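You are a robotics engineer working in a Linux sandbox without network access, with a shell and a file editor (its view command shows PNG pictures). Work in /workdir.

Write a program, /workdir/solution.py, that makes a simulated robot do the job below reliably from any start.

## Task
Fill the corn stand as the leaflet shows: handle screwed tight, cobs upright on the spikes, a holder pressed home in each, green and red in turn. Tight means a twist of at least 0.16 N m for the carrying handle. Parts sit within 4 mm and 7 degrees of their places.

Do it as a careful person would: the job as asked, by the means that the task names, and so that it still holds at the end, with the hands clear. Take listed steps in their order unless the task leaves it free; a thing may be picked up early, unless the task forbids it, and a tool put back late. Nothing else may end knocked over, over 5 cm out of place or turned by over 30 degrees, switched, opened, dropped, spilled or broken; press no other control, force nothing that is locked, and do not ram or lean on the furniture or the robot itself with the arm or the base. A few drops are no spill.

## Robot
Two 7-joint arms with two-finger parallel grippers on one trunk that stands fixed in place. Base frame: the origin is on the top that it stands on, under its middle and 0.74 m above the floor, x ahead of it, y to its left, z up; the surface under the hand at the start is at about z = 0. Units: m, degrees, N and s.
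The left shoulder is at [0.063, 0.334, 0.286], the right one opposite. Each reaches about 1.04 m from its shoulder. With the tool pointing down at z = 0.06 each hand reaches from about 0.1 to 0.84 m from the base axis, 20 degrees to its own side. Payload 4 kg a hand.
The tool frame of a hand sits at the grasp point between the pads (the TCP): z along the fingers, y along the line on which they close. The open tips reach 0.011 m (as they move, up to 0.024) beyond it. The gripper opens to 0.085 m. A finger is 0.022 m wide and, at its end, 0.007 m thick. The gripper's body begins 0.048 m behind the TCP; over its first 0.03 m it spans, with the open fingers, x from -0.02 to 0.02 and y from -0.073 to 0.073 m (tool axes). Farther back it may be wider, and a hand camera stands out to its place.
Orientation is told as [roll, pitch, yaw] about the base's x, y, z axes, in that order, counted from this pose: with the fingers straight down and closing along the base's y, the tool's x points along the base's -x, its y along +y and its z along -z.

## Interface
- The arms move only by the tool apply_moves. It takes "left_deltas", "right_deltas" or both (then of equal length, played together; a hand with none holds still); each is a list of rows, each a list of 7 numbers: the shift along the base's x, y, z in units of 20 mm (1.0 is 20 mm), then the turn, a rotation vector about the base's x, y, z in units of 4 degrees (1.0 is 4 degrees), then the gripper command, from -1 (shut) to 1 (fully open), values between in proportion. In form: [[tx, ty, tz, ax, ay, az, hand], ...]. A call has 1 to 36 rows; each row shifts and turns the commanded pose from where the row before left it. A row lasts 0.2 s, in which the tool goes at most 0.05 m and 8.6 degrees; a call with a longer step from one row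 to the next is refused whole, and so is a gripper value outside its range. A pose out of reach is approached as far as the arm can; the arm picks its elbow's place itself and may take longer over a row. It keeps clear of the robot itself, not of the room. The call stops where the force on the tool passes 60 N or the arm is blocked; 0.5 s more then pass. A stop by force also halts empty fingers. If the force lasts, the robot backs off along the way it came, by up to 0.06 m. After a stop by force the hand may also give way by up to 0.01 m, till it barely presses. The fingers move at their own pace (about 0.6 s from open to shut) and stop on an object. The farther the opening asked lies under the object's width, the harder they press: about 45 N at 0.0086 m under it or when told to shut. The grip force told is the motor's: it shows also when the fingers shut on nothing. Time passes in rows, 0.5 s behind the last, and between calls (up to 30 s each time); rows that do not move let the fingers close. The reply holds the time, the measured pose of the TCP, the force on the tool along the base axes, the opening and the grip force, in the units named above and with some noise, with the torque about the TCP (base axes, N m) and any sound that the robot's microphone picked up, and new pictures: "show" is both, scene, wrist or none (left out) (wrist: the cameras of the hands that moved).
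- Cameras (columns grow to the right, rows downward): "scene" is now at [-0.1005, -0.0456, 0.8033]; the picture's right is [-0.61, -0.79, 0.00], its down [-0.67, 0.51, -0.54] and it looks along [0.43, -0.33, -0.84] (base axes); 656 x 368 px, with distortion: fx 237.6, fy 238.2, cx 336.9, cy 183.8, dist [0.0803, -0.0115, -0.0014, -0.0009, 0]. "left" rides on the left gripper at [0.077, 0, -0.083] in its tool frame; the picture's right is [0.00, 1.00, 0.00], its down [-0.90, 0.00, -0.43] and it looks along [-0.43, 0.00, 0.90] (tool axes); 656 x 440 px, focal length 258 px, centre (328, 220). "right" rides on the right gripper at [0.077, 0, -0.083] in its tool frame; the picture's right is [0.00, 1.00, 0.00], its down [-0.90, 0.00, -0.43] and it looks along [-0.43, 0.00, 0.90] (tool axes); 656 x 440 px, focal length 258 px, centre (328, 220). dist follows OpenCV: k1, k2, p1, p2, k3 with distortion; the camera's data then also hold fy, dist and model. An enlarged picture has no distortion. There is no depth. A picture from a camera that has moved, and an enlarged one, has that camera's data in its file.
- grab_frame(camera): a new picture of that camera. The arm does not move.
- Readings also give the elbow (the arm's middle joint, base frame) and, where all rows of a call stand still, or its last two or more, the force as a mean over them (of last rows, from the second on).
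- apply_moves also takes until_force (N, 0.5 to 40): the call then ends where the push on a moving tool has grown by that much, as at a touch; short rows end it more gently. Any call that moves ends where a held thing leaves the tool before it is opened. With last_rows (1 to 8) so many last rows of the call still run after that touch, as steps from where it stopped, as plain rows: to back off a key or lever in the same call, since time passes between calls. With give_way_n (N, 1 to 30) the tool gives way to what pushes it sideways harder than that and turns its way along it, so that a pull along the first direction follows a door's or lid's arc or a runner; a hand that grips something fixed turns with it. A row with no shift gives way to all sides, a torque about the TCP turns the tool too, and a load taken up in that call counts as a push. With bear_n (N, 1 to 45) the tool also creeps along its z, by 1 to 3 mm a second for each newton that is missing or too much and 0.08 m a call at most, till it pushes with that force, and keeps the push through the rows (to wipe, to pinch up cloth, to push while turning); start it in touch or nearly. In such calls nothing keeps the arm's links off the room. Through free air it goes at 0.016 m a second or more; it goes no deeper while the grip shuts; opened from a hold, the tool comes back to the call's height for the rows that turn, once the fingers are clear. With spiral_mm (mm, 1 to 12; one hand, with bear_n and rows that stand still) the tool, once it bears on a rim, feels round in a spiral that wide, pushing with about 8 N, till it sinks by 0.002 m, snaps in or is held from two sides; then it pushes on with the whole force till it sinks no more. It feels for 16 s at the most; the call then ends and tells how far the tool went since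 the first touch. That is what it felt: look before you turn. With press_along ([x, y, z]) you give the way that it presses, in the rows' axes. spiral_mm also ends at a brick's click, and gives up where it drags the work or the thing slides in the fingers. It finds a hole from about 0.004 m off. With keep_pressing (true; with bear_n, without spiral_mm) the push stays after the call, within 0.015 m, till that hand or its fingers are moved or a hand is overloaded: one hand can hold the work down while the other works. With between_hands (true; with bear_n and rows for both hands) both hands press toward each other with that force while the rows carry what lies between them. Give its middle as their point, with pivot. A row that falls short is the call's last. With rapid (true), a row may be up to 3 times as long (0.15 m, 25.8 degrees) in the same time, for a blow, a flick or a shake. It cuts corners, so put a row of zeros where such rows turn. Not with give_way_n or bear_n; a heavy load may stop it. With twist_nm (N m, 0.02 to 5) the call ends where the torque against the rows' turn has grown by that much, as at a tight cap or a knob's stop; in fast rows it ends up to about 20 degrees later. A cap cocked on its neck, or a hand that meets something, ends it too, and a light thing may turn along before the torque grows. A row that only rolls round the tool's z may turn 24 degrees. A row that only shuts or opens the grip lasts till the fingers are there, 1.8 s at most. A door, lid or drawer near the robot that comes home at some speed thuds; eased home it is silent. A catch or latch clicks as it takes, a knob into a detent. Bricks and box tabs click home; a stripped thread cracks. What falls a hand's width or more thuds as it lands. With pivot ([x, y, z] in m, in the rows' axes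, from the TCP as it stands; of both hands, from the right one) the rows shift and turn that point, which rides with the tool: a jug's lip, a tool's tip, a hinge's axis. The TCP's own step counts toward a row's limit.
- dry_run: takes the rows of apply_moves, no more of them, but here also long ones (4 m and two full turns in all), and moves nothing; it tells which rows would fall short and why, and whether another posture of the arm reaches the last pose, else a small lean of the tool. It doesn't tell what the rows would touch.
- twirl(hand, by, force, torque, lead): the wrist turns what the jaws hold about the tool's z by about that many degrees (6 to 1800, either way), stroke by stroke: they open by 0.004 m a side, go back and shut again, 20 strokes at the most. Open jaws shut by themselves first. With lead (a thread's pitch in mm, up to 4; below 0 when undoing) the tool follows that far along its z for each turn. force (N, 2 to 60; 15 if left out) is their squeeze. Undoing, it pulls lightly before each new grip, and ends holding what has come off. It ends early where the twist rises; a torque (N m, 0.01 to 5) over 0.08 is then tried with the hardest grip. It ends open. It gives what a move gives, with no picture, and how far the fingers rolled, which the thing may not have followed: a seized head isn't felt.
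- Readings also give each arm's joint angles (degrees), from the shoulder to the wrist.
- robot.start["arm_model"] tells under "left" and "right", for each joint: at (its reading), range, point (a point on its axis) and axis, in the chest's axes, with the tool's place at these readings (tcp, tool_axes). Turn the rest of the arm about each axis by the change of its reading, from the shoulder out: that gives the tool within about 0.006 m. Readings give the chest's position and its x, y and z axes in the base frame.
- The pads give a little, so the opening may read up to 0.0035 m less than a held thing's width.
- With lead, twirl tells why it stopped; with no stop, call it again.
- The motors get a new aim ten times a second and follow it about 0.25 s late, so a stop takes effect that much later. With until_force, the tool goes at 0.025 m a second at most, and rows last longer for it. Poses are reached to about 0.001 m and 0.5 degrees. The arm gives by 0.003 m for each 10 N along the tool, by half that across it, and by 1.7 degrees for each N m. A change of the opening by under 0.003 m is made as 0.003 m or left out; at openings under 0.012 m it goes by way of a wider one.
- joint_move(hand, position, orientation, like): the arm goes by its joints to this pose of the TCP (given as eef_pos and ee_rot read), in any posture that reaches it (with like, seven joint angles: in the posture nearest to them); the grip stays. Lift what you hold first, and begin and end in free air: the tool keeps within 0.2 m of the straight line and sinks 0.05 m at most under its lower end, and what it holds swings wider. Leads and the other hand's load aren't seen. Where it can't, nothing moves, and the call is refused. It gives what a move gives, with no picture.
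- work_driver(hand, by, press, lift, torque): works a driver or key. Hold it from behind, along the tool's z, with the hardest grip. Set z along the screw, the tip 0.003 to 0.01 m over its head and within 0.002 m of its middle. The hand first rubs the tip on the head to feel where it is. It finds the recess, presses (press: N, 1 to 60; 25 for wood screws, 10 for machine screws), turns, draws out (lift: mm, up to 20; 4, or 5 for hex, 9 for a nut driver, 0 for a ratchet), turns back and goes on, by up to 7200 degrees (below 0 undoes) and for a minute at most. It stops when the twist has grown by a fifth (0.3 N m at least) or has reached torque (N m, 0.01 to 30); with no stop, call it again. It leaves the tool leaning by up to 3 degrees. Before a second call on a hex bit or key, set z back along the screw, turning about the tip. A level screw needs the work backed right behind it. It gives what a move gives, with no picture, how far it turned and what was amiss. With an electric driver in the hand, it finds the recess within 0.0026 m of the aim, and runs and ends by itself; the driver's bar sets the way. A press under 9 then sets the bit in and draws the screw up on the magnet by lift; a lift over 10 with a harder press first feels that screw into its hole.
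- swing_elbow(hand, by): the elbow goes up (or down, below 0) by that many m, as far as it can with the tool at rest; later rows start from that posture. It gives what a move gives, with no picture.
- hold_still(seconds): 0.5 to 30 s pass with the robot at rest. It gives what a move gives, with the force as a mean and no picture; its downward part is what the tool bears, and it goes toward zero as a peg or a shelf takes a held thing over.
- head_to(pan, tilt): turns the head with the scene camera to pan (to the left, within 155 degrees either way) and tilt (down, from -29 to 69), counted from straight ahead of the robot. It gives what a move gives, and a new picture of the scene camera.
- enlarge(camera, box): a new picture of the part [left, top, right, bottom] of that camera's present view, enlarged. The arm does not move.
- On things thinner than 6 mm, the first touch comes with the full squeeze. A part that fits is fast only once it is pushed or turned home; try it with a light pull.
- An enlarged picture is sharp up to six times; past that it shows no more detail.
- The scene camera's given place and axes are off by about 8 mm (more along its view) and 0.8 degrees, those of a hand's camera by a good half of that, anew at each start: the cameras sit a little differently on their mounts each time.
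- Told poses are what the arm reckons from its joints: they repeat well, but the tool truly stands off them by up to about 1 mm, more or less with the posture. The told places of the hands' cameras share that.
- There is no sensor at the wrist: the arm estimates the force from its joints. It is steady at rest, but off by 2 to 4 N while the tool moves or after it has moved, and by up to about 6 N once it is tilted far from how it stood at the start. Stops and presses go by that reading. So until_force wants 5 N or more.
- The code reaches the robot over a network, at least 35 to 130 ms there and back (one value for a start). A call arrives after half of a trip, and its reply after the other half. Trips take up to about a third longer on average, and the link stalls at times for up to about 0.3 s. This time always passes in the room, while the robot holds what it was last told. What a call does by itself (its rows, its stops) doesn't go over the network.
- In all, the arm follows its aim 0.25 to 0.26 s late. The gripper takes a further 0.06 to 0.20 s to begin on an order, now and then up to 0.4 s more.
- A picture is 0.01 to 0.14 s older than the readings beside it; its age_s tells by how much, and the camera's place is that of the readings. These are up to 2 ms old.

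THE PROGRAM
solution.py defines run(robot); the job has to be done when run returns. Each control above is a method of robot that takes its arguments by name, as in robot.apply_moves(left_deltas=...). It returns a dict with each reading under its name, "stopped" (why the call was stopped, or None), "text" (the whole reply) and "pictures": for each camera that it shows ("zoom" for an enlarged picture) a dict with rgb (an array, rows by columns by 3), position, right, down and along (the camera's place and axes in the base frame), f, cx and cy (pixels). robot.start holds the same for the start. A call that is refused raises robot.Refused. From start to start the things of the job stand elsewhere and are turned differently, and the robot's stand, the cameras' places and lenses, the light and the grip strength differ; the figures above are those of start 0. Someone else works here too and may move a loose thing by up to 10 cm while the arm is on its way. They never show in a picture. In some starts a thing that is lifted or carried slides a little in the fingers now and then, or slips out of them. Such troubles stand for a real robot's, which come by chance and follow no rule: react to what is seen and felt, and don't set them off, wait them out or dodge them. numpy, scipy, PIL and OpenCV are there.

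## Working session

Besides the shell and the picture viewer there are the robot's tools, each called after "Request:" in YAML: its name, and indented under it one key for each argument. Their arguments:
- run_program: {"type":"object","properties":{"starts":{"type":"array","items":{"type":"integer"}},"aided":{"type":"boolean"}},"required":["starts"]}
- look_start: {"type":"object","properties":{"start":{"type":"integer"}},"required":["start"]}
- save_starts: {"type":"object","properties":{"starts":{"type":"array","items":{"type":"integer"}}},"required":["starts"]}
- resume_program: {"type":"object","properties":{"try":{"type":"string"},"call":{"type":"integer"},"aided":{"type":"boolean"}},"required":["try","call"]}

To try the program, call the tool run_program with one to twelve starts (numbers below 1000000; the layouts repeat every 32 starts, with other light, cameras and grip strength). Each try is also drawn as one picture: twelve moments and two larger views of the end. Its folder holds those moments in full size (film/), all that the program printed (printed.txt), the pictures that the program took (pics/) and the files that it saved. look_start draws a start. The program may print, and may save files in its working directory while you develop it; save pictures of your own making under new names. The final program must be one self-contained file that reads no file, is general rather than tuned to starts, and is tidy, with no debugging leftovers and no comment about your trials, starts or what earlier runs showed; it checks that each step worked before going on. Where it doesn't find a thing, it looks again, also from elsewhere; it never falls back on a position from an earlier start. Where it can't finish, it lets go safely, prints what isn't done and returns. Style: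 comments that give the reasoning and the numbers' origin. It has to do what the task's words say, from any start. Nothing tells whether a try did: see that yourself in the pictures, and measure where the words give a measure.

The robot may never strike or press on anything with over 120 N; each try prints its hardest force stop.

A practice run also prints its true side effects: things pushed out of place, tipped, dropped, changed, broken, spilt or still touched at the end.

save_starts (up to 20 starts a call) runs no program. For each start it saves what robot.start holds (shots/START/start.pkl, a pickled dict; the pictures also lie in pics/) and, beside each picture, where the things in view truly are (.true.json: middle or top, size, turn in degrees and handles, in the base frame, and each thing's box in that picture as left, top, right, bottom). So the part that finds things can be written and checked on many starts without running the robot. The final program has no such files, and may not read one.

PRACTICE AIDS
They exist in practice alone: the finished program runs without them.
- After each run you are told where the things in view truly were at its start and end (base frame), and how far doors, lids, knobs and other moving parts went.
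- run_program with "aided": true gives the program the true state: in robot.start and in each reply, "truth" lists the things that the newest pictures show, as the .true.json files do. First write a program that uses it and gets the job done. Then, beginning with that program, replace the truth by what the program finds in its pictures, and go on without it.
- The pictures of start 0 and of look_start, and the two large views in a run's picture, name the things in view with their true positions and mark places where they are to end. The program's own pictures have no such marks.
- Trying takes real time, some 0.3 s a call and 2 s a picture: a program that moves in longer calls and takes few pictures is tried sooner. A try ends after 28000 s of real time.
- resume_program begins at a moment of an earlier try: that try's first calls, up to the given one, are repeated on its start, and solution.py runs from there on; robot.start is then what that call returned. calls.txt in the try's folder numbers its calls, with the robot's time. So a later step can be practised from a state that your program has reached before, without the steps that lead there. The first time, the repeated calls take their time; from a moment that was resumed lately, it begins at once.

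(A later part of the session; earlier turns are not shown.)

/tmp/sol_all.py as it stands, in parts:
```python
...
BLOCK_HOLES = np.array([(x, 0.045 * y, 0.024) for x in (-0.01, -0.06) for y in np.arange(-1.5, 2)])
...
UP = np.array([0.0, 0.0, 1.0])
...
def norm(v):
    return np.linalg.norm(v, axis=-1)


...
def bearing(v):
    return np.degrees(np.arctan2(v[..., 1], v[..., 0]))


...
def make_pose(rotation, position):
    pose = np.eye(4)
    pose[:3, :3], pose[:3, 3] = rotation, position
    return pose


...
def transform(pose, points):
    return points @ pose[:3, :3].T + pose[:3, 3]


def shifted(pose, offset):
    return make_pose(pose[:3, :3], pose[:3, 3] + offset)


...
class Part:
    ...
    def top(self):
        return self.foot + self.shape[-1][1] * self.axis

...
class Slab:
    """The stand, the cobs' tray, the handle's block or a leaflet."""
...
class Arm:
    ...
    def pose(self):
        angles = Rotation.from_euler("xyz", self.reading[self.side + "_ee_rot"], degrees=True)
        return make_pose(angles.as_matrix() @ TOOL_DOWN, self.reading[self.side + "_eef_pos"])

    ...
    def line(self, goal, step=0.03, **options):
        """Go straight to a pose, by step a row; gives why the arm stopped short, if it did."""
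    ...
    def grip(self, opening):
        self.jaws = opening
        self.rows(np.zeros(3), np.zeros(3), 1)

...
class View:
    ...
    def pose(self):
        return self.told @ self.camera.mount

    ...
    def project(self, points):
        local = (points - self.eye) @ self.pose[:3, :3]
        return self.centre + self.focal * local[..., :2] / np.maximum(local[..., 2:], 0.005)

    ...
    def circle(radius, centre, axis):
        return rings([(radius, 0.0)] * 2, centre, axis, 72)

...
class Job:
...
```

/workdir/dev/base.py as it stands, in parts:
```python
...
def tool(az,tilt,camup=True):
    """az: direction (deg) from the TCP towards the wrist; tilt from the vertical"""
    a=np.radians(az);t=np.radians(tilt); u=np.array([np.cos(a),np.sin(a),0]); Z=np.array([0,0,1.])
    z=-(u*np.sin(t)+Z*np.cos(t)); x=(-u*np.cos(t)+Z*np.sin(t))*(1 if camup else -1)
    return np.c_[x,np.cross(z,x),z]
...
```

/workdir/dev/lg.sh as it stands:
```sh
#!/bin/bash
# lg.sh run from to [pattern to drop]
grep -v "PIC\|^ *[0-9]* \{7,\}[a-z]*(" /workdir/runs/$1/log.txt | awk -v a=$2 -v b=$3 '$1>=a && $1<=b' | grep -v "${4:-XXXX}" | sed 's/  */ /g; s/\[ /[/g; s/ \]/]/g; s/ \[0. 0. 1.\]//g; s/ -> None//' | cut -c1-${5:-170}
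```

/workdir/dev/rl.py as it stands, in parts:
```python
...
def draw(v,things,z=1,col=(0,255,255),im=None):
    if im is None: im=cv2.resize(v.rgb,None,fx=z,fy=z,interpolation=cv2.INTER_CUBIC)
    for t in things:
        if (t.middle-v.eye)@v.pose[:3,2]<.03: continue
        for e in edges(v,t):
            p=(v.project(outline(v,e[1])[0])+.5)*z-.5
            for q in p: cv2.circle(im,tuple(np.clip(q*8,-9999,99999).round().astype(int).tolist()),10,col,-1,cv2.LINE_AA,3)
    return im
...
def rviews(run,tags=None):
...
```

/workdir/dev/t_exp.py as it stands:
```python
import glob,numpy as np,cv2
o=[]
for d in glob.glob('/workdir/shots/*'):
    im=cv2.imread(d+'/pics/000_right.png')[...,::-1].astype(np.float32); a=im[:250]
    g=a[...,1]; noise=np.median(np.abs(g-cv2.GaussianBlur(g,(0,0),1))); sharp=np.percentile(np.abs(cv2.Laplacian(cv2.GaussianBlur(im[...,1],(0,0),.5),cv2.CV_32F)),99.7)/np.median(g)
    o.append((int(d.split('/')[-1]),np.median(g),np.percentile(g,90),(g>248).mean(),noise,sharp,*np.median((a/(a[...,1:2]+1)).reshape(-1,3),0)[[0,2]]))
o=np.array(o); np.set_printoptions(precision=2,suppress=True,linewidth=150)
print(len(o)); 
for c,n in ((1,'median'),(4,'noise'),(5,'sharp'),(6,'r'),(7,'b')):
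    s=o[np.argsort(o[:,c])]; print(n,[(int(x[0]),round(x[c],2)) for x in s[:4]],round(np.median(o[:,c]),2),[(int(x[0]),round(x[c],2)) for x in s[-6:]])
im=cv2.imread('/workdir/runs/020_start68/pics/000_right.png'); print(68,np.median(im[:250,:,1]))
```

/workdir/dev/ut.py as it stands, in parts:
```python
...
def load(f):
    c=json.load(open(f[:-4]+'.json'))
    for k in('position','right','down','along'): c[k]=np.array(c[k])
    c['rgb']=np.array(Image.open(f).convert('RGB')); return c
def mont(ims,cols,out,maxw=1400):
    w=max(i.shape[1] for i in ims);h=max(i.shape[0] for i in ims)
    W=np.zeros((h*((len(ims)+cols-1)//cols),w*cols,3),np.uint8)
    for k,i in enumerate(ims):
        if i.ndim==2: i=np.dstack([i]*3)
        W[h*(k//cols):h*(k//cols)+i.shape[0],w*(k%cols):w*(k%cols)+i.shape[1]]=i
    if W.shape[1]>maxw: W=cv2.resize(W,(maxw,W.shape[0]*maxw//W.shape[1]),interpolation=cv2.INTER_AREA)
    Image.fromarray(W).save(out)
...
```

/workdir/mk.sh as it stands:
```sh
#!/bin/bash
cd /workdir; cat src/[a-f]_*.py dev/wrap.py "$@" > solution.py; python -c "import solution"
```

```bash
cd /workdir && python dev/t_exp.py | sed 's/np.float64//g'; dev/lg.sh 020_start67 1020 1300 "travel\|inspect\|^ *[0-9]* *!f\|^ *[0-9]* *>f" 210 | tail -62
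```

```text
92
median [(1068, (87.0)), (1008, (92.0)), (1043, (93.0)), (1000, (95.0))] 123.0 [(10, (155.0)), (1053, (157.0)), (1026, (157.0)), (31, (157.0)), (1011, (161.0)), (1029, (162.0))]
noise [(19, (0.49)), (1039, (0.51)), (1018, (0.51)), (1003, (0.55))] 0.94 [(1042, (1.48)), (1037, (1.51)), (8, (1.58)), (1052, (1.65)), (1017, (1.68)), (1054, (1.79))]
sharp [(19, (0.24)), (1022, (0.26)), (1039, (0.26)), (5, (0.26))] 0.72 [(1042, (1.51)), (1006, (1.64)), (1054, (1.65)), (1015, (1.78)), (1044, (1.84)), (7, (1.88))]
r [(1024, (1.08)), (1022, (1.08)), (1011, (1.1)), (1041, (1.1))] 1.2 [(1031, (1.29)), (29, (1.3)), (1065, (1.3)), (1032, (1.3)), (27, (1.32)), (1023, (1.33))]
b [(1023, (0.64)), (1044, (0.66)), (3, (0.66)), (1032, (0.66))] 0.74 [(1029, (0.84)), (23, (0.85)), (1053, (0.85)), (1011, (0.86)), (1022, (0.87)), (1021, (0.88))]
68 195.0
 1067 SOUND heard: snap 21
 1073 press range(15, 46, 6) at [299.3 -662.5 100.6] F [-0. -0. 1.] op 15.6
 1076 rise at [298.2 -662. 189.2] F [0. 2. -3.] op 26.0
 1079 review ('green', 6) -> 0.0001
 1079 fill
 1079 >shift red([508.3 -871.5 10.8] [0.651 -0.749 -0.122] m0.82)
 1079 >pick red([508.3 -871.5 10.8] [0.651 -0.749 -0.122] m0.82) <lambda>
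 1089 look_again red([508.3 -871.5 10.8] [0.651 -0.749 -0.122] m0.82) -> red([506.4 -871.8 10.8] [0.646 -0.753 -0.122] m0.82)
 1096 lower [516.8 -883.8 28.8] -> 0.0001 at [517.2 -884.3 28.9] F [1. 1. -2.] op 28.9
 1100 rise at [517.1 -883.7 118.9] F [-0. 0. -3.] op 15.6
 1100 pick -> red([506.4 -871.8 10.8] [0.646 -0.753 -0.122] m0.82) held red([-20.3 0. 12.7] [0.927 -0. 0.376] m0.82)
 1111 lower [164.4 -746.9 28.8] -> 0.0004 at [164. -746.7 29.2] F [-2. -0. -2.] op 15.6
 1114 rise at [164.7 -746.8 118.5] F [1. 0. -1.] op 28.9
 1114 put_down Stop([164.4 -746.9 28.8] z[-0.09 -0.24 -0.97] cam-109 op29 c0.3)
 1117 find_near red([169.6 -731.9 10.8] [-0.329 -0.936 -0.122] m0.82) -> red([170.6 -732.4 10.8] [-0.325 -0.938 -0.122] m0.79)
 1117 shift -> red([170.6 -732.4 10.8] [-0.325 -0.938 -0.122] m0.79)
 1117 >pick red([170.6 -732.4 10.8] [-0.325 -0.938 -0.122] m0.79) plan
 1122 look_again red([170.6 -732.4 10.8] [-0.325 -0.938 -0.122] m0.79) -> red([171. -732. 10.8] [-0.33 -0.936 -0.122] m0.82)
 1130 lower [160.9 -760.7 27.3] -> -0.0000 at [161. -760.8 27.3] F [-0. 2. -3.] op 32.0
 1133 rise at [160.9 -760.6 117.3] F [2. -0. -3.] op 15.6
 1133 pick -> red([171. -732. 10.8] [-0.33 -0.936 -0.122] m0.82) held red([-15.5 0. 31.1] [0.883 -0. -0.469] m0.82)
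 1133 fetch
 1133 >insert ('red', 5)
 1139 JM refused [-94. 15. 2. 114. 51. 8. -16.] [-105. 35. 0. 123. 123. -73. -21.]
 1139 JM refused [-94. 15. 2. 114. 51. 8. -16.] [-100. 25. 0. 119. 89. -32. -20.]
 1145 stand_in_place -> True
 1145 fit measure_held red([255.9 -624.8 165.6] [-0.007 -0.004 1.] m0.74) d [-0.8 -0.1 -0.4]
 1145 measure_held held red([-15.5 0. 31.1] [0.883 -0. -0.469] m0.82)
 1154 lower [236.5 -628.3 104.3] -> 0.0049 at [236.6 -627.9 109.2] F [-1. 0. -3.] op 15.6
 1154 insert -> Stop([236.5 -628.3 104.3] z[0.87 0.15 -0.47] cam10 op26 c0.4)
 1156 SOUND heard: snap 21
 1162 press range(15, 46, 6) at [237.1 -628.2 102.4] F [1. 0. 1.] op 15.6
 1165 rise at [236.6 -628.3 191.6] F [1. 3. -3.] op 26.0
 1173 review ('red', 5) -> 0.0005
 1173 fill
 1173 >back_off
 1176 back_off
 1177 review ('green', 2) -> inf
 1177 >map_room
 1199 JM odd [19. 2. 2. 101. 5. 70. -34.] [-26. -0. 0. 116. 10. 60. -68.] [-4. -1. 23. 117. 11. 60. -68.] dt 2.6 e 0.4
 1202 map_room
 1202 >back_off
 1204 back_off
 1207 review ('green', 2) -> inf
 1207 >map_room
 1235 map_room
 1235 >shift green([312.3 -785. 34.8] [-0.106 0.987 -0.122] m0.49)
 1235 >pick green([312.3 -785. 34.8] [-0.106 0.987 -0.122] m0.49) <lambda>
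 1241 look_again green([312.3 -785. 34.8] [-0.106 0.987 -0.122] m0.49) -> green([313.9 -782.6 34.8] [-0.112 0.986 -0.122] m0.49)
 1250 lower [311.8 -764. 51.2] -> 0.0051 at [312.4 -764.3 56.3] F [0. 3. 7.] op 28.3
 1250 !pick Trouble('the hand met something on its way down')
 1250 !shift Trouble('the hand met something on its way down')
 1250 >back_off
 1253 back_off
 1259 review ('green', 2) -> inf
 1259 >map_room
 1283 JM odd [1. -5. 1. 108. -5. 70. 33.] [-60. -1. 0. 117. -10. 60. 65.] [-43. -2. 17. 117. -10. 60. 65.] dt 3.4 e 0.8
 1287 map_room
 1287 >back_off
 1289 back_off
 1292 review ('green', 2) -> inf
 1292 >map_room
```

```bash
cd /workdir/dev && grep -B14 "slipped" ../runs/020_start67/log.txt | grep -v "PIC\|!fill\|!fetch\|fit " | sed 's/  */ /g' | cut -c1-200 | head -40; cat > t1.py <<'E'
from rl import *
V=[v for v in rviews('020_start67',['look_again','survey'])]
L=[v for v in V if v.tag=='look_again'][-3:]
ims=[v.rgb for v in L]
print([t for t in L[0].truth if 'green' in t['name']])
S=[v for v in V if v.tag=='survey'][-6:]
for v in S:
    p=v.project(np.array([.311,-.765,.042])).astype(int)
    if 40<p[0]<616 and 30<p[1]<410: ims.append(cv2.resize(v.rgb[p[1]-30:p[1]+30,p[0]-40:p[0]+40],None,fx=7,fy=7,interpolation=cv2.INTER_CUBIC))
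mont(ims,3,'/tmp/a.png',1500)
E
python t1.py
```

```text
 635 >fill ('green', 0)
 635 >fetch ('green', 0)
 635 >pick green([ 298.5 -737.4 24. ] [0. 0. 1.] m0.74) plan
 641 travel Stop([ 298.5 -737.4 60.5] z[ 0. 0. -1.] cam-120 op32 c0.2) -> None
 641 look_again green([ 298.5 -737.4 24. ] [0. 0. 1.] m0.74) -> green([ 298. -737.7 24. ] [0. 0. 1.] m0.77)
 642 travel Stop([ 298. -737.7 60.5] z[ 0. 0. -1.] cam-120 op32 c0.2) -> None
 648 lower [ 298. -737.7 60.5] -> 0.0003 at [ 297.6 -737.3 60.8] F [ 1. -1. -2.] op 31.6
 652 rise -> None at [ 298.7 -737.2 149.2] F [ 1. 0. -4.] op 14.0
 652 pick -> green([ 298. -737.7 24. ] [0. 0. 1.] m0.77) held green([-0.3 -0. 35.5] [ 0. 0. -1.] m0.77)
 652 fetch -> None
 652 >insert ('green', 0)
 652 JM odd [-61. 32. -2. 95. 1. 54. -61.] [-36. 20. 0. 103. 0. 57. -94.] [-61. 31. -1. 95. 1. 54. -61.] dt 1.0 e 198.7
 652 STOP joint_move stopped (right hand): the held thing left the tool; the commanded pose is now the measured one
 652 !travel Trouble('the green part slipped out of the fingers')
 652 !insert Trouble('the green part slipped out of the fingers')
--
 689 >fill ('green', 0)
 689 >fetch ('green', 0)
 689 >pick green([ 254.4 -734.8 24. ] [0. 0. 1.] m0.57) plan
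 696 travel Stop([ 254.4 -734.8 60.5] z[ 0. 0. -1.] cam180 op32 c0.2) -> None
 696 look_again green([ 254.4 -734.8 24. ] [0. 0. 1.] m0.57) -> green([ 260.5 -733.9 24. ] [0. 0. 1.] m0.50)
 698 travel Stop([ 260.5 -733.9 60.5] z[ 0. 0. -1.] cam180 op32 c0.2) -> None
 704 lower [ 260.5 -733.9 60.5] -> -0.0001 at [ 260.7 -733.8 60.4] F [ 1. 2. -0.] op 31.6
 707 rise -> None at [ 260.3 -734.5 148.6] F [ 0. -2. -7.] op 15.2
 707 pick -> green([ 260.5 -733.9 24. ] [0. 0. 1.] m0.50) held green([-0.2 -0. 35.4] [ 0.003 0. -1. ] m0.50)
 707 fetch -> None
 707 >insert ('green', 0)
 707 JM odd [ -62. 30. 2. 98. -1. 53. -116.] [ -36. 20. 0. 103. 0. 57. -134.] [ -55. 26. 2. 100. -1. 53. -119.] dt 1.6 e 161.6
 707 STOP joint_move stopped (right hand): the held thing left the tool; the commanded pose is now the measured one
 709 !travel Trouble('the green part slipped out of the fingers')
 709 !insert Trouble('the green part slipped out of the fingers')
[{'name': 'green corn holder', 'centre': [0.389, -0.569, 0.085], 'size': [0.022, 0.022, 0.051], 'yaw': 61.0, 'tilt': 0, 'foot_top_z': [0.059, 0.11]}, {'name': 'green corn holder', 'centre': [0.311, -0.764, 0.042], 'size': [0.022, 0.022, 0.051], 'yaw': -164.0, 'tilt': 102, 'foot_top_z': [0.022, 0.063]}]
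```

View /tmp/a.png

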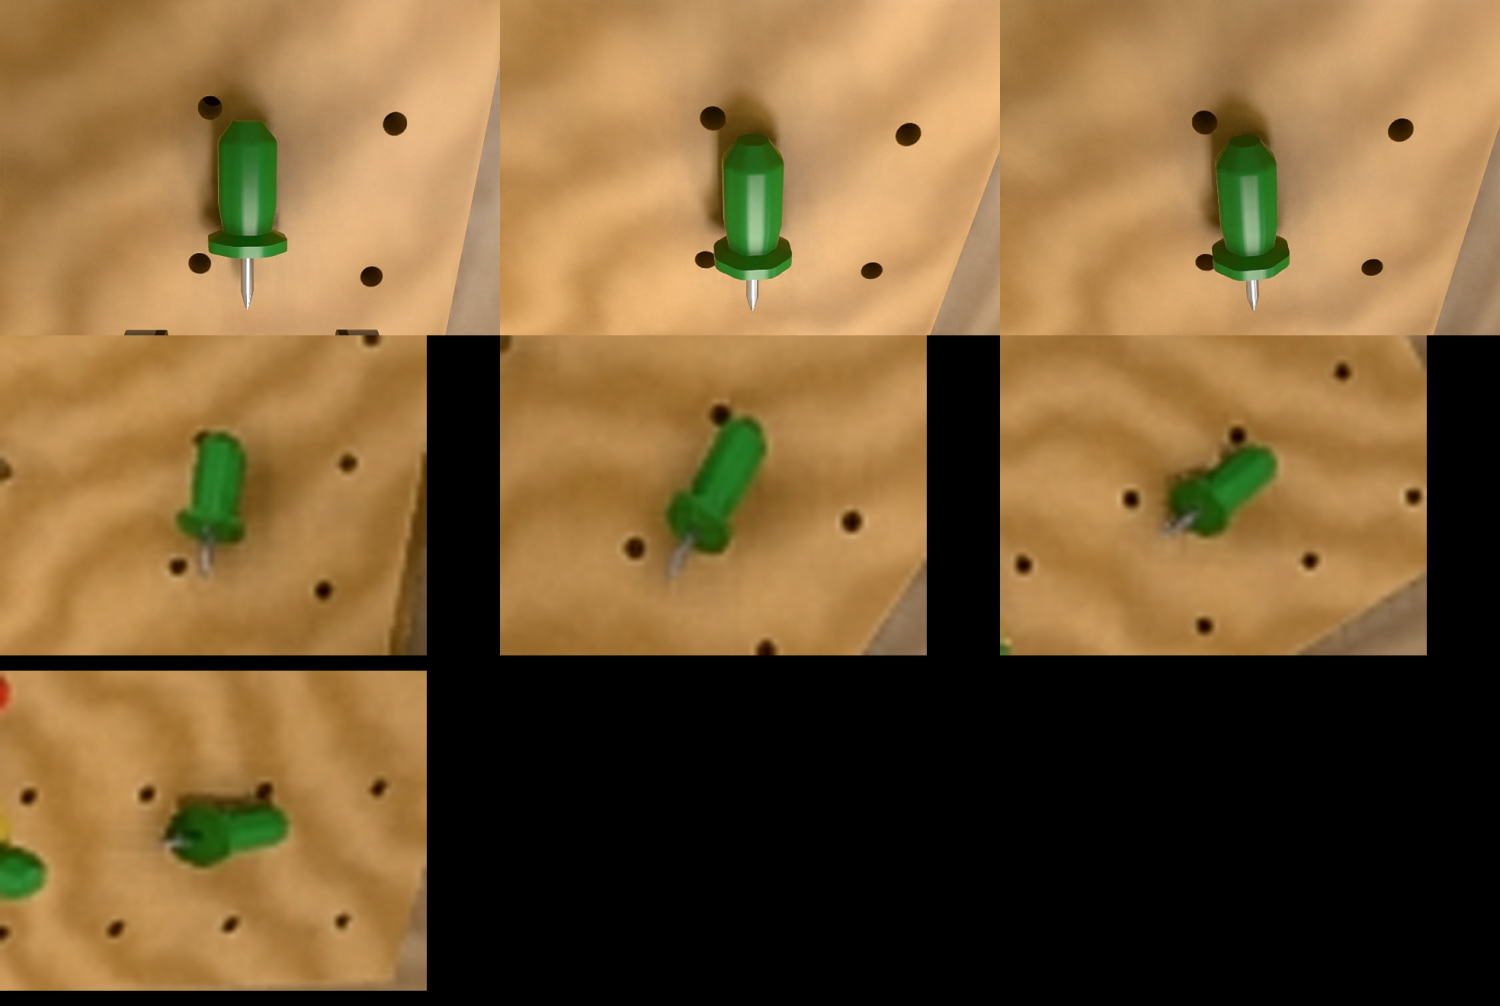

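```bash
cd /workdir/dev && grep "block(" ../runs/020_start67/log.txt | head -5; grep -A7 ">pick \(green\|red\)(.*\[0. 0. 1.\]" ../runs/*/log.txt | grep "rise\|>pick" | sed 's/  */ /g' | cut -c1-160; cat > t1.py <<'E'
from rl import *
V=[v for v in rviews('020_start67',['survey'])]
for i in (3,9,15): print([t for t in V[i].truth if 'block' in t['name'] or 'rack' in t['name']])
print(set(t['name'] for v in V for t in v.truth))
mont([V[i].rgb for i in (3,9,15,4,10,16)],3,'/tmp/a.png',1800)
for s in range(32):
    T=[]
    for c in ('scene','right'):
        d=json.load(open(f'/workdir/shots/{s}/pics/000_{c}.true.json')); d=d if isinstance(d,list) else d.get('things',d)
        T+=[(t['name'][:3],t['centre']) for t in d if 'corn holder' in t['name'] and t.get('tilt',0)<45]
    if T: print(s,T)
E
python t1.py
```

```text
    68       block([ 316.4 -808.1] 0.4 m0.26)
   689       block([ 302.2 -790.8] 24.3 m0.23)
   748       block([ 333.4 -764.9] 1.7 m0.21)
  1202       block([203.6 442.4] -125.4 m0.22)
  1235       block([ 333.3 -765.5] 1.8 m0.21)
../runs/019_start40/log.txt: 971 >pick green([ 204.5 -586.5 24. ] [0. 0. 1.] m0.67) plan
../runs/019_start40/log.txt- 990 rise -> None at [ 205.6 -587.7 151. ] F [-2. 0. 0.] op 15.1
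../runs/019_start62/log.txt: 1244 >pick red([ 254.5 -632. 24. ] [0. 0. 1.] m0.78) plan
../runs/019_start62/log.txt- 1261 rise -> None at [ 254.3 -632.3 150.8] F [ 1. -1. -0.] op 15.2
../runs/020_start65/log.txt: 636 >pick red([ 254.8 -831.5 24. ] [0. 0. 1.] m0.83) plan
../runs/020_start65/log.txt- 662 rise -> None at [ 254.1 -832.1 150.8] F [ 0. 0. -0.] op 15.3
../runs/020_start67/log.txt: 635 >pick green([ 298.5 -737.4 24. ] [0. 0. 1.] m0.74) plan
../runs/020_start67/log.txt- 652 rise -> None at [ 298.7 -737.2 149.2] F [ 1. 0. -4.] op 14.0
../runs/020_start67/log.txt: 689 >pick green([ 254.4 -734.8 24. ] [0. 0. 1.] m0.57) plan
../runs/020_start67/log.txt- 707 rise -> None at [ 260.3 -734.5 148.6] F [ 0. -2. -7.] op 15.2
../runs/020_start72/log.txt: 891 >pick green([ 204.5 -586.3 24. ] [0. 0. 1.] m0.70) plan
../runs/020_start72/log.txt- 907 rise -> None at [ 209.1 -584.7 149.7] F [-1. -1. -3.] op 15.2
[]
[]
[]
{'corn cob', 'corn stand', 'red corn holder', 'small sheet pan', 'green corn holder', 'carrying handle'}
1 [('red', [0.255, -0.832, 0.033]), ('red', [0.255, -0.832, 0.033])]
3 [('gre', [0.297, -0.739, 0.033]), ('gre', [0.297, -0.739, 0.033])]
4 [('red', [0.305, -0.542, 0.033]), ('red', [0.305, -0.542, 0.033])]
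30 [('red', [0.255, -0.633, 0.033]), ('red', [0.255, -0.633, 0.033])]
```

View /tmp/a.png

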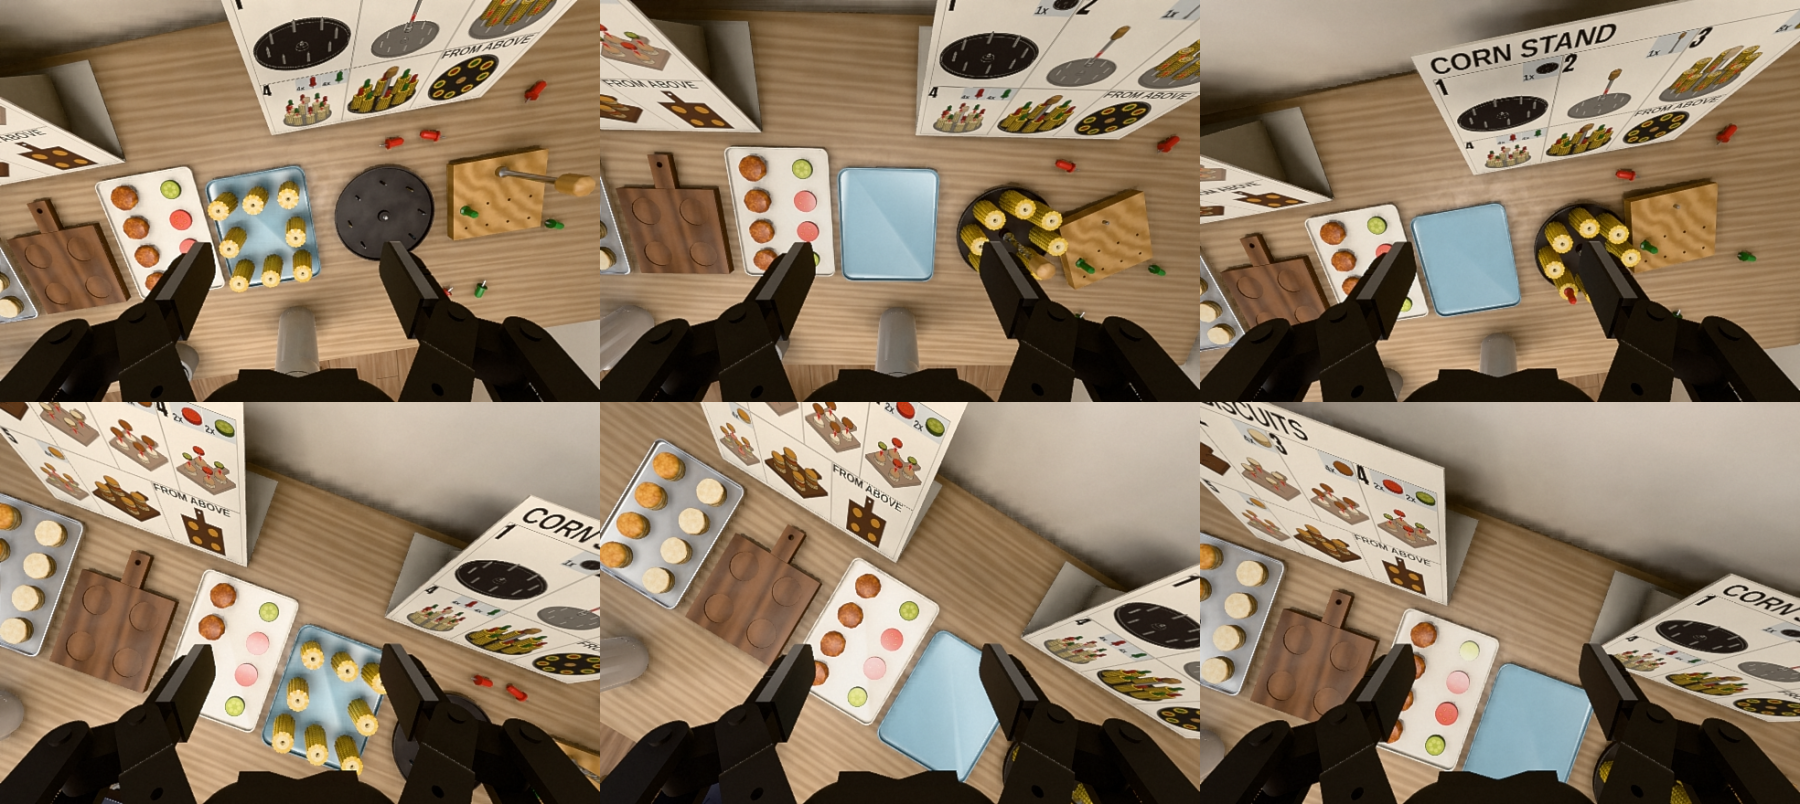

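```bash
cd /workdir && grep -A6 ">pick \(green\|red\)(.*\[0. 0. 1.\]" runs/*/log.txt | grep "look_again [gr]\|travel\|PIC" | sed 's/  */ /g' | cut -c1-170; grep -n "^ *2[0-9][0-9]" runs/020_start67/calls.txt | awk '{print}' | grep -n " 6[345][0-9]\." | cut -c1-170 | head -20; ls dev/x_*; cat dev/$(ls -t dev | grep "^x_" | head -1)
```

```text
runs/019_start40/log.txt- 979 travel Stop([ 204.5 -586.5 60.5] z[ 0. 0. -1.] cam150 op32 c0.4) -> None
runs/019_start40/log.txt- 979 PIC 400 look_again
runs/019_start40/log.txt- 979 look_again green([ 204.5 -586.5 24. ] [0. 0. 1.] m0.67) -> green([ 205.6 -587.2 24. ] [0. 0. 1.] m0.73)
runs/019_start40/log.txt- 980 travel Stop([ 205.6 -587.2 60.5] z[ 0. 0. -1.] cam150 op32 c0.4) -> None
runs/019_start62/log.txt- 1250 travel Stop([ 254.5 -632. 60.5] z[ 0. 0. -1.] cam-150 op32 c0.2) -> None
runs/019_start62/log.txt- 1250 PIC 546 look_again
runs/019_start62/log.txt- 1250 look_again red([ 254.5 -632. 24. ] [0. 0. 1.] m0.78) -> red([ 254.7 -632.7 24. ] [0. 0. 1.] m0.79)
runs/019_start62/log.txt- 1252 travel Stop([ 254.7 -632.7 60.5] z[ 0. 0. -1.] cam-150 op32 c0.2) -> None
runs/020_start65/log.txt- 651 travel Stop([ 254.8 -831.5 60.5] z[ 0. 0. -1.] cam-0 op32 c0.2) -> None
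runs/020_start65/log.txt- 651 PIC 261 look_again
runs/020_start65/log.txt- 651 look_again red([ 254.8 -831.5 24. ] [0. 0. 1.] m0.83) -> red([ 254.3 -832.4 24. ] [0. 0. 1.] m0.81)
runs/020_start65/log.txt- 652 travel Stop([ 254.3 -832.4 60.5] z[ 0. 0. -1.] cam-0 op32 c0.2) -> None
runs/020_start67/log.txt- 641 travel Stop([ 298.5 -737.4 60.5] z[ 0. 0. -1.] cam-120 op32 c0.2) -> None
runs/020_start67/log.txt- 641 PIC 268 look_again
runs/020_start67/log.txt- 641 look_again green([ 298.5 -737.4 24. ] [0. 0. 1.] m0.74) -> green([ 298. -737.7 24. ] [0. 0. 1.] m0.77)
runs/020_start67/log.txt- 642 travel Stop([ 298. -737.7 60.5] z[ 0. 0. -1.] cam-120 op32 c0.2) -> None
runs/020_start67/log.txt- 696 travel Stop([ 254.4 -734.8 60.5] z[ 0. 0. -1.] cam180 op32 c0.2) -> None
runs/020_start67/log.txt- 696 PIC 297 look_again
runs/020_start67/log.txt- 696 look_again green([ 254.4 -734.8 24. ] [0. 0. 1.] m0.57) -> green([ 260.5 -733.9 24. ] [0. 0. 1.] m0.50)
runs/020_start67/log.txt- 698 travel Stop([ 260.5 -733.9 60.5] z[ 0. 0. -1.] cam180 op32 c0.2) -> None
runs/020_start72/log.txt- 896 travel Stop([ 208.4 -584. 59.6] z[-0.3 -0.17 -0.94] cam-150 op32 c1.0) -> None
runs/020_start72/log.txt- 896 PIC 348 look_again
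runs/020_start72/log.txt- 896 look_again green([ 204.5 -586.3 24. ] [0. 0. 1.] m0.70) -> green([ 205.1 -587.5 24. ] [0. 0. 1.] m0.82)
runs/020_start72/log.txt- 898 travel Stop([ 209.1 -585.2 59.6] z[-0.3 -0.17 -0.94] cam-150 op32 c1.0) -> None
64:263:263 630.5 s joint_move
65:264:264 634.8 s joint_move
66:265:265 634.8 s enlarge
67:266:266 637.9 s apply_moves
68:267:267 640.6 s joint_move
69:268:268 640.7 s enlarge
70:269:269 642.0 s apply_moves
71:270:270 645.4 s apply_moves
72:271:271 648.1 s apply_moves
73:272:272 649.3 s apply_moves
74:273:273 651.5 s apply_moves
75:274:274 652.5 s joint_move
76:275:275 653.4 s apply_moves
77:276:276 655.6 s apply_moves
78:277:277 658.2 s joint_move
79:278:278 658.3 s enlarge
80:279:279 659.9 s apply_moves
dev/x_jm.py
dev/x_stud.py
def _run(robot):
    J=Job(robot); J.park_left_arm(); J.map_room(); P=J.planner; R=J.room; A=J.arm; J.inspect_stand()
    foot=R.seated(HANDLE_SEAT).foot
    J.pick(R.loose[0],lambda p:P.take(p,foot,A.joints))
    st=P.set_down(J.held,foot,A.joints,R.obstacles()); J.travel(st); F0=A.force
    def rel(): return ((A.pose[:3,3]-st.pose[:3,3])@st.pose[:3,:3]*1000).round(1),(A.force-F0).round(0)
    for ax,off,sp in((1,0,0),(1,2,0),(1,3,0),(1,4,0),(1,5.5,0),(1,0,1),(1,5.5,1),(0,3,0),(0,5,1)):
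        g=shifted(st.pose,off/1000*st.pose[:3,ax]); A.line(shifted(g,.025*UP),.005); J.lower(g); a=rel()
        A.rows(np.zeros(3),np.zeros(3),8,bear_n=10,**({'spiral_mm':6} if sp else {})); print(ax,off,sp,*a,*rel(),(A.reading['stopped'] or '')[-90:]); A.aim=A.pose
        A.line(shifted(A.aim,.03*UP),.005); A.swing(shifted(st.pose,.04*UP),A.joints)
    J.lower(st.pose)
    for k in range(4):
        s=A.rows(np.zeros(3),-UP*50.,7,bear_n=6); A.aim=A.pose; a=rel()
        s2=A.line(shifted(A.aim,.006*UP),.0005,until_force=8); print('turn',*a,'pull',bool(s2),*rel())
        J.lower(shifted(A.aim,-.01*UP))
    A.grip(.05); J.held=None; J.rise()
```

```bash
cd /workdir && cat > dev/x_pull.py <<'E'
def _run(robot):
    J=Job(robot); A=J.arm; top=A.aim.copy(); z3=np.zeros(3)
    def tr():
        r=robot.enlarge(camera='right',box=[128,60,528,400]); t=[t for t in r['truth'] if 'green' in t['name']]
        t=min(t,key=lambda t:norm(np.array(t['centre'])-A.pose[:3,3])); return t['centre'],t['tilt']
    def st(): return (A.pose[:3,3]*1000).round(1),(A.force-F0).round(1),round(A.opening*1000,1)
    g=make_pose(top[:3,:3],[.298,-.7377,.0605]); A.jaws=.0316
    A.line(g,.005); F0=A.force; print(tr()); A.grip(0.); print('grip',*st(),*tr())
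    for k in range(1,9):
        A.line(shifted(g,.002*k*UP),.002); print(k*2,*st(),*(tr() if k%2==0 else ()))
    A.line(g,.002); print('back',*st(),*tr())
    A.line(shifted(g,.024*UP),.012); print('fast',*st(),*tr())
E
./mk.sh dev/x_pull.py
```

```text
(no output)
```

Request:
resume_program:
  try: "020_start67"
  call: 269
  aided: true

```text
start 67: the program crashed; ended at 642 s after 0 calls; force stops 0; side effects: none; picture: runs/024_start67/film.png
truly, at the start (base frame, m): corn stand middle [0.31, -0.57, 0.02], turned -90.0 degrees; corn cob middle [0.238, -0.237, 0.038], turned -90.0 degrees; corn cob middle [0.238, -0.305, 0.038], turned -50.0 degrees; corn cob middle [0.238, -0.373, 0.038], turned -10.0 degrees; corn cob middle [0.32, -0.237, 0.038], turned 30.0 degrees; corn cob middle [0.32, -0.373, 0.038], turned 70.0 degrees; corn cob middle [0.402, -0.237, 0.038], turned 110.0 degrees; corn cob middle [0.402, -0.305, 0.038], turned 150.0 degrees; corn cob middle [0.402, -0.373, 0.038], turned -170.0 degrees; carrying handle middle [0.37, -0.81, 0.101], turned 90.0 degrees; green corn holder middle [0.146, -0.626, 0.01], turned -60.0 degrees; green corn holder middle [0.222, -0.948, 0.01], turned -62.0 degrees; green corn holder middle [0.079, -0.79, 0.01], turned -143.0 degrees; green corn holder middle [0.297, -0.739, 0.033], turned 130.0 degrees; red corn holder middle [0.465, -0.597, 0.01], turned -34.0 degrees; red corn holder middle [0.082, -0.704, 0.01], turned -172.0 degrees
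truly, at the end (base frame, m): corn stand middle [0.311, -0.57, 0.02], turned -90.0 degrees; corn cob middle [0.366, -0.515, 0.042], turned -125.0 degrees; corn cob middle [0.367, -0.625, 0.042], turned -170.0 degrees; corn cob middle [0.389, -0.57, 0.042], turned -25.0 degrees; corn cob middle [0.256, -0.626, 0.042], turned 60.0 degrees; corn cob middle [0.312, -0.648, 0.042], turned 80.0 degrees; corn cob middle [0.233, -0.571, 0.042], turned 106.0 degrees; corn cob middle [0.254, -0.516, 0.042], turned 105.0 degrees; corn cob middle [0.311, -0.493, 0.042], turned 151.0 degrees; carrying handle middle [0.311, -0.57, 0.093], turned 152.0 degrees; green corn holder middle [0.146, -0.626, 0.01], turned -60.0 degrees; green corn holder middle [0.222, -0.948, 0.01], turned -62.0 degrees; green corn holder middle [0.079, -0.79, 0.01], turned -143.0 degrees; green corn holder middle [0.297, -0.739, 0.033], turned 130.0 degrees; red corn holder middle [0.255, -0.515, 0.085], turned -158.0 degrees; red corn holder middle [0.082, -0.704, 0.01], turned -172.0 degrees
Traceback (most recent call last):
  File "solution.py", line 1802, in _run
    J=Job(robot); A=J.arm; top=A.aim.copy(); z3=np.zeros(3)
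  File "solution.py", line 1793, in _i
    def _i(self, robot): _init(self, robot); _J[:] = [self]
                         ~~~~~^^^^^^^^^^^^^
  File "solution.py", line 1318, in __init__
    self.first_view = self.view_of(robot.start["pictures"]["right"])
                                   ~~~~~~~~~~~~~~~~~~~~~~~^^^^^^^^^
KeyError: 'right'
Traceback (most recent call last):
  File "solution.py", line 1800, in run
    print('t %.0f cpu %.0f pics %d' % (_J[0].arm.reading['t'], time.process_time()-t, len(_L)))
                                       ~~^^^
IndexError: list index out of range
```

```bash
cd /workdir && cat > dev/x_res.py <<'E'
def resumed(robot, run, call):
    s=robot.start
    s['pictures']={'right':robot.r.grab_frame(camera='right')['pictures']['right']}
    if 'arm_model' not in s: s['arm_model']=pickle.load(open('/workdir/shots/0/start.pkl','rb'))['arm_model']
    J=Job(robot); l=[l for l in pickle.load(open(f'/workdir/runs/{run}/log.pkl','rb')) if l['call']<=call][-1]; R=J.room
    J.camera.mount,J.camera.gains,J.calibrated=l['mount'],l['gains'],True
    R.scenery=l['scenery']; R.filled=l['filled']; R.slabs={k:Slab(k,p) for k,p in l['slabs'].items()}; R.loose=[Part(**p) for p in l['loose']]
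    J.held=l['held'] and Part(**l['held'])
    if J.held: J.arm.jaws=0.
    return J
E
sed -i "s/J=Job(robot); A/J=resumed(robot,'020_start67',269); A/" dev/x_pull.py; ./mk.sh dev/x_res.py dev/x_pull.py
```

```text
(no output)
```

Request:
resume_program:
  try: "020_start67"
  call: 269
  aided: true

```text
start 67: the program ran to its end; ended at 660 s after 21 calls; force stops 0; side effects: none; picture: runs/025_start67/film.png
truly, at the start (base frame, m): corn stand middle [0.31, -0.57, 0.02], turned -90.0 degrees; corn cob middle [0.238, -0.237, 0.038], turned -90.0 degrees; corn cob middle [0.238, -0.305, 0.038], turned -50.0 degrees; corn cob middle [0.238, -0.373, 0.038], turned -10.0 degrees; corn cob middle [0.32, -0.237, 0.038], turned 30.0 degrees; corn cob middle [0.32, -0.373, 0.038], turned 70.0 degrees; corn cob middle [0.402, -0.237, 0.038], turned 110.0 degrees; corn cob middle [0.402, -0.305, 0.038], turned 150.0 degrees; corn cob middle [0.402, -0.373, 0.038], turned -170.0 degrees; carrying handle middle [0.37, -0.81, 0.101], turned 90.0 degrees; green corn holder middle [0.146, -0.626, 0.01], turned -60.0 degrees; green corn holder middle [0.222, -0.948, 0.01], turned -62.0 degrees; green corn holder middle [0.079, -0.79, 0.01], turned -143.0 degrees; green corn holder middle [0.297, -0.739, 0.033], turned 130.0 degrees; red corn holder middle [0.465, -0.597, 0.01], turned -34.0 degrees; red corn holder middle [0.082, -0.704, 0.01], turned -172.0 degrees
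truly, at the end (base frame, m): corn stand middle [0.311, -0.57, 0.02], turned -90.0 degrees; corn cob middle [0.366, -0.515, 0.042], turned -125.0 degrees; corn cob middle [0.367, -0.625, 0.042], turned -170.0 degrees; corn cob middle [0.389, -0.57, 0.042], turned -25.0 degrees; corn cob middle [0.256, -0.626, 0.042], turned 60.0 degrees; corn cob middle [0.312, -0.648, 0.042], turned 80.0 degrees; corn cob middle [0.233, -0.571, 0.042], turned 106.0 degrees; corn cob middle [0.254, -0.516, 0.042], turned 105.0 degrees; corn cob middle [0.311, -0.493, 0.042], turned 151.0 degrees; carrying handle middle [0.311, -0.57, 0.093], turned 152.0 degrees; green corn holder middle [0.146, -0.626, 0.01], turned -60.0 degrees; green corn holder middle [0.222, -0.948, 0.01], turned -62.0 degrees; green corn holder middle [0.079, -0.79, 0.01], turned -143.0 degrees; green corn holder middle [0.286, -0.756, 0.035], turned 168.0 degrees; red corn holder middle [0.255, -0.515, 0.085], turned -158.0 degrees; red corn holder middle [0.082, -0.704, 0.01], turned -172.0 degrees
([0.297, -0.739, 0.033], 0)
grip [ 297.9 -736.9   60.3] [ 0.3 -1.5 -6.1] 15.2 [0.296, -0.74, 0.04] 2
2 [ 298.  -737.3   62.1] [ 1.6 -1.4 -8.6] 15.2
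4 [ 298.3 -737.    63.6] [ 0. -2. -6.] 14.0 [0.291, -0.75, 0.044] 7
6 [ 298.4 -737.1   66.2] [ 1.4 -1.7  1.8] 0.0
8 [ 298.3 -738.3   67.1] [ 0.6 -0.7  0.9] 0.0 [0.286, -0.756, 0.035] 5
10 [ 298.2 -738.7   69.4] [-0.3 -0.9  1.1] 0.0
12 [ 297.6 -737.8   71.7] [-0.3 -0.9 -1. ] 0.0 [0.286, -0.756, 0.035] 5
14 [ 297.6 -738.    72.8] [-1.1 -0.1 -1.6] 0.0
16 [ 297.6 -738.4   74.5] [-1.4  0.9 -1.3] 0.0 [0.286, -0.756, 0.035] 5
back [ 297.5 -738.1   59.2] [ 1.1  0.3 -0.3] 0.0 [0.286, -0.756, 0.035] 5
fast [ 297.9 -738.    83.5] [-1.3 -0.4 -0.4] 0.0 [0.286, -0.756, 0.035] 5
t 659 cpu 0 pics 8
```

```bash
cd /workdir/dev && python -c "
from lib import *
fs=sorted(glob.glob('/workdir/runs/025_start67/pics/*zoom*.png')) or sorted(glob.glob('/workdir/runs/025_start67/pics/*.png')); print(len(fs))
mont([load(f)['rgb'] for f in fs[:4]],2,'/tmp/a.png',1400)"
```

```text
8
```

View /tmp/a.png

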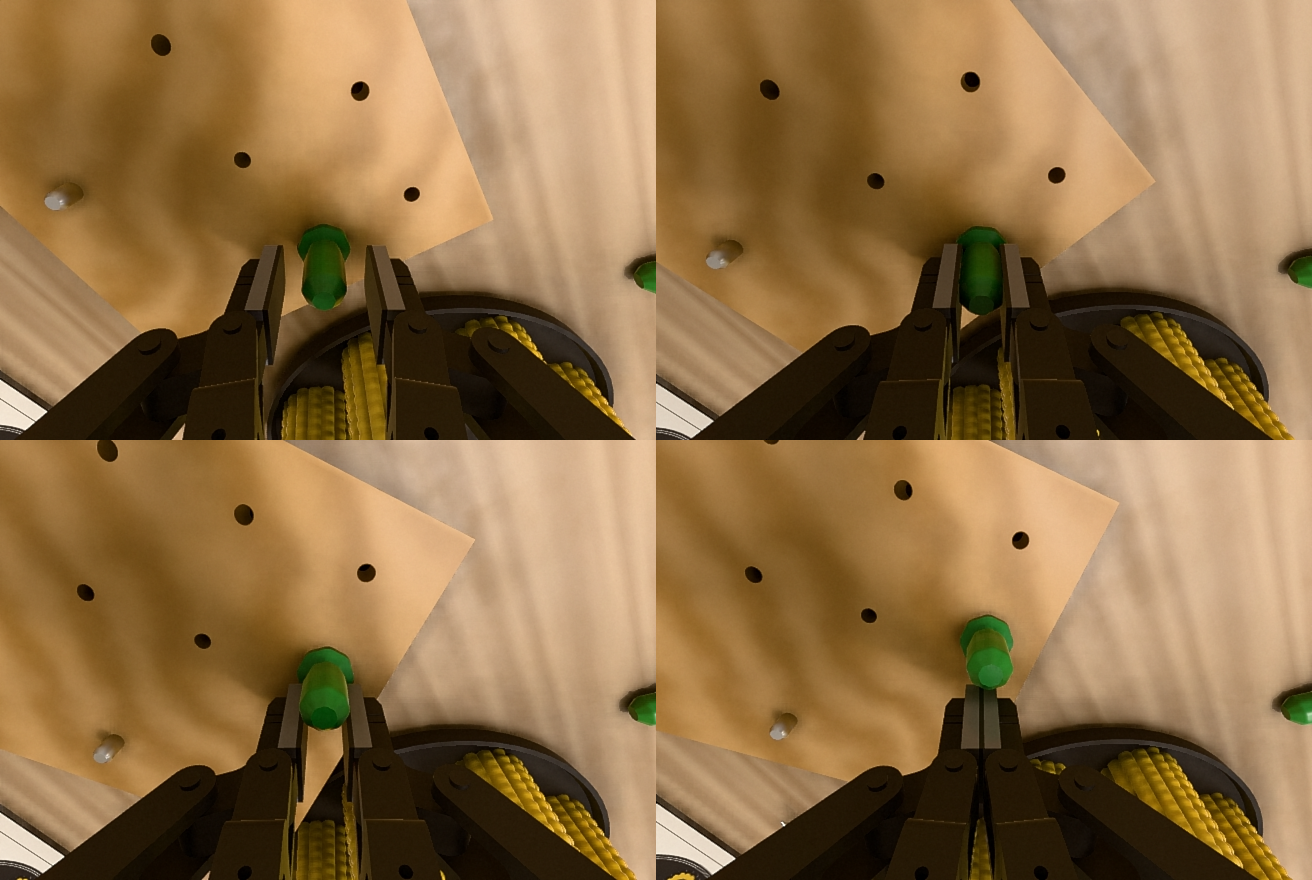

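```bash
cd /workdir/dev && cat > t1.py <<'E'
from rl import *
ims=[]
for r,c in (('019_start40',400),('019_start62',546),('020_start65',261),('020_start72',348)):
    V=[v for v in rviews(r,['look_again','inspect_stand','stand_in_place']) if v.log['call']>=c][:3]
    print(r,[ (t['centre'],t['yaw']) for t in V[0].truth if 'holder' in t['name'] and t['tilt']<20 and t['centre'][2]<.05], bearing(V[0].tool[:3,1]))
    for v in V:
        b=v.room.slabs['block']; im=draw(v,[b])
        for q in v.project(transform(b.pose,BLOCK_HOLES)): cv2.circle(im,tuple(np.clip(q,-999,9999).astype(int).tolist()),3,(255,0,0),-1)
        ims.append(im)
mont(ims,3,'/tmp/a.png',1400)
E
python t1.py
```

```text
019_start40 [([0.205, -0.587, 0.033], 90.0)] 59.99982546698619
019_start62 [([0.256, -0.633, 0.033], 54.0)] 120.00000000000001
020_start65 [([0.255, -0.832, 0.033], -144.0)] -89.99965093290908
020_start72 [([0.205, -0.587, 0.033], 90.0)] 120.33159572600607
```

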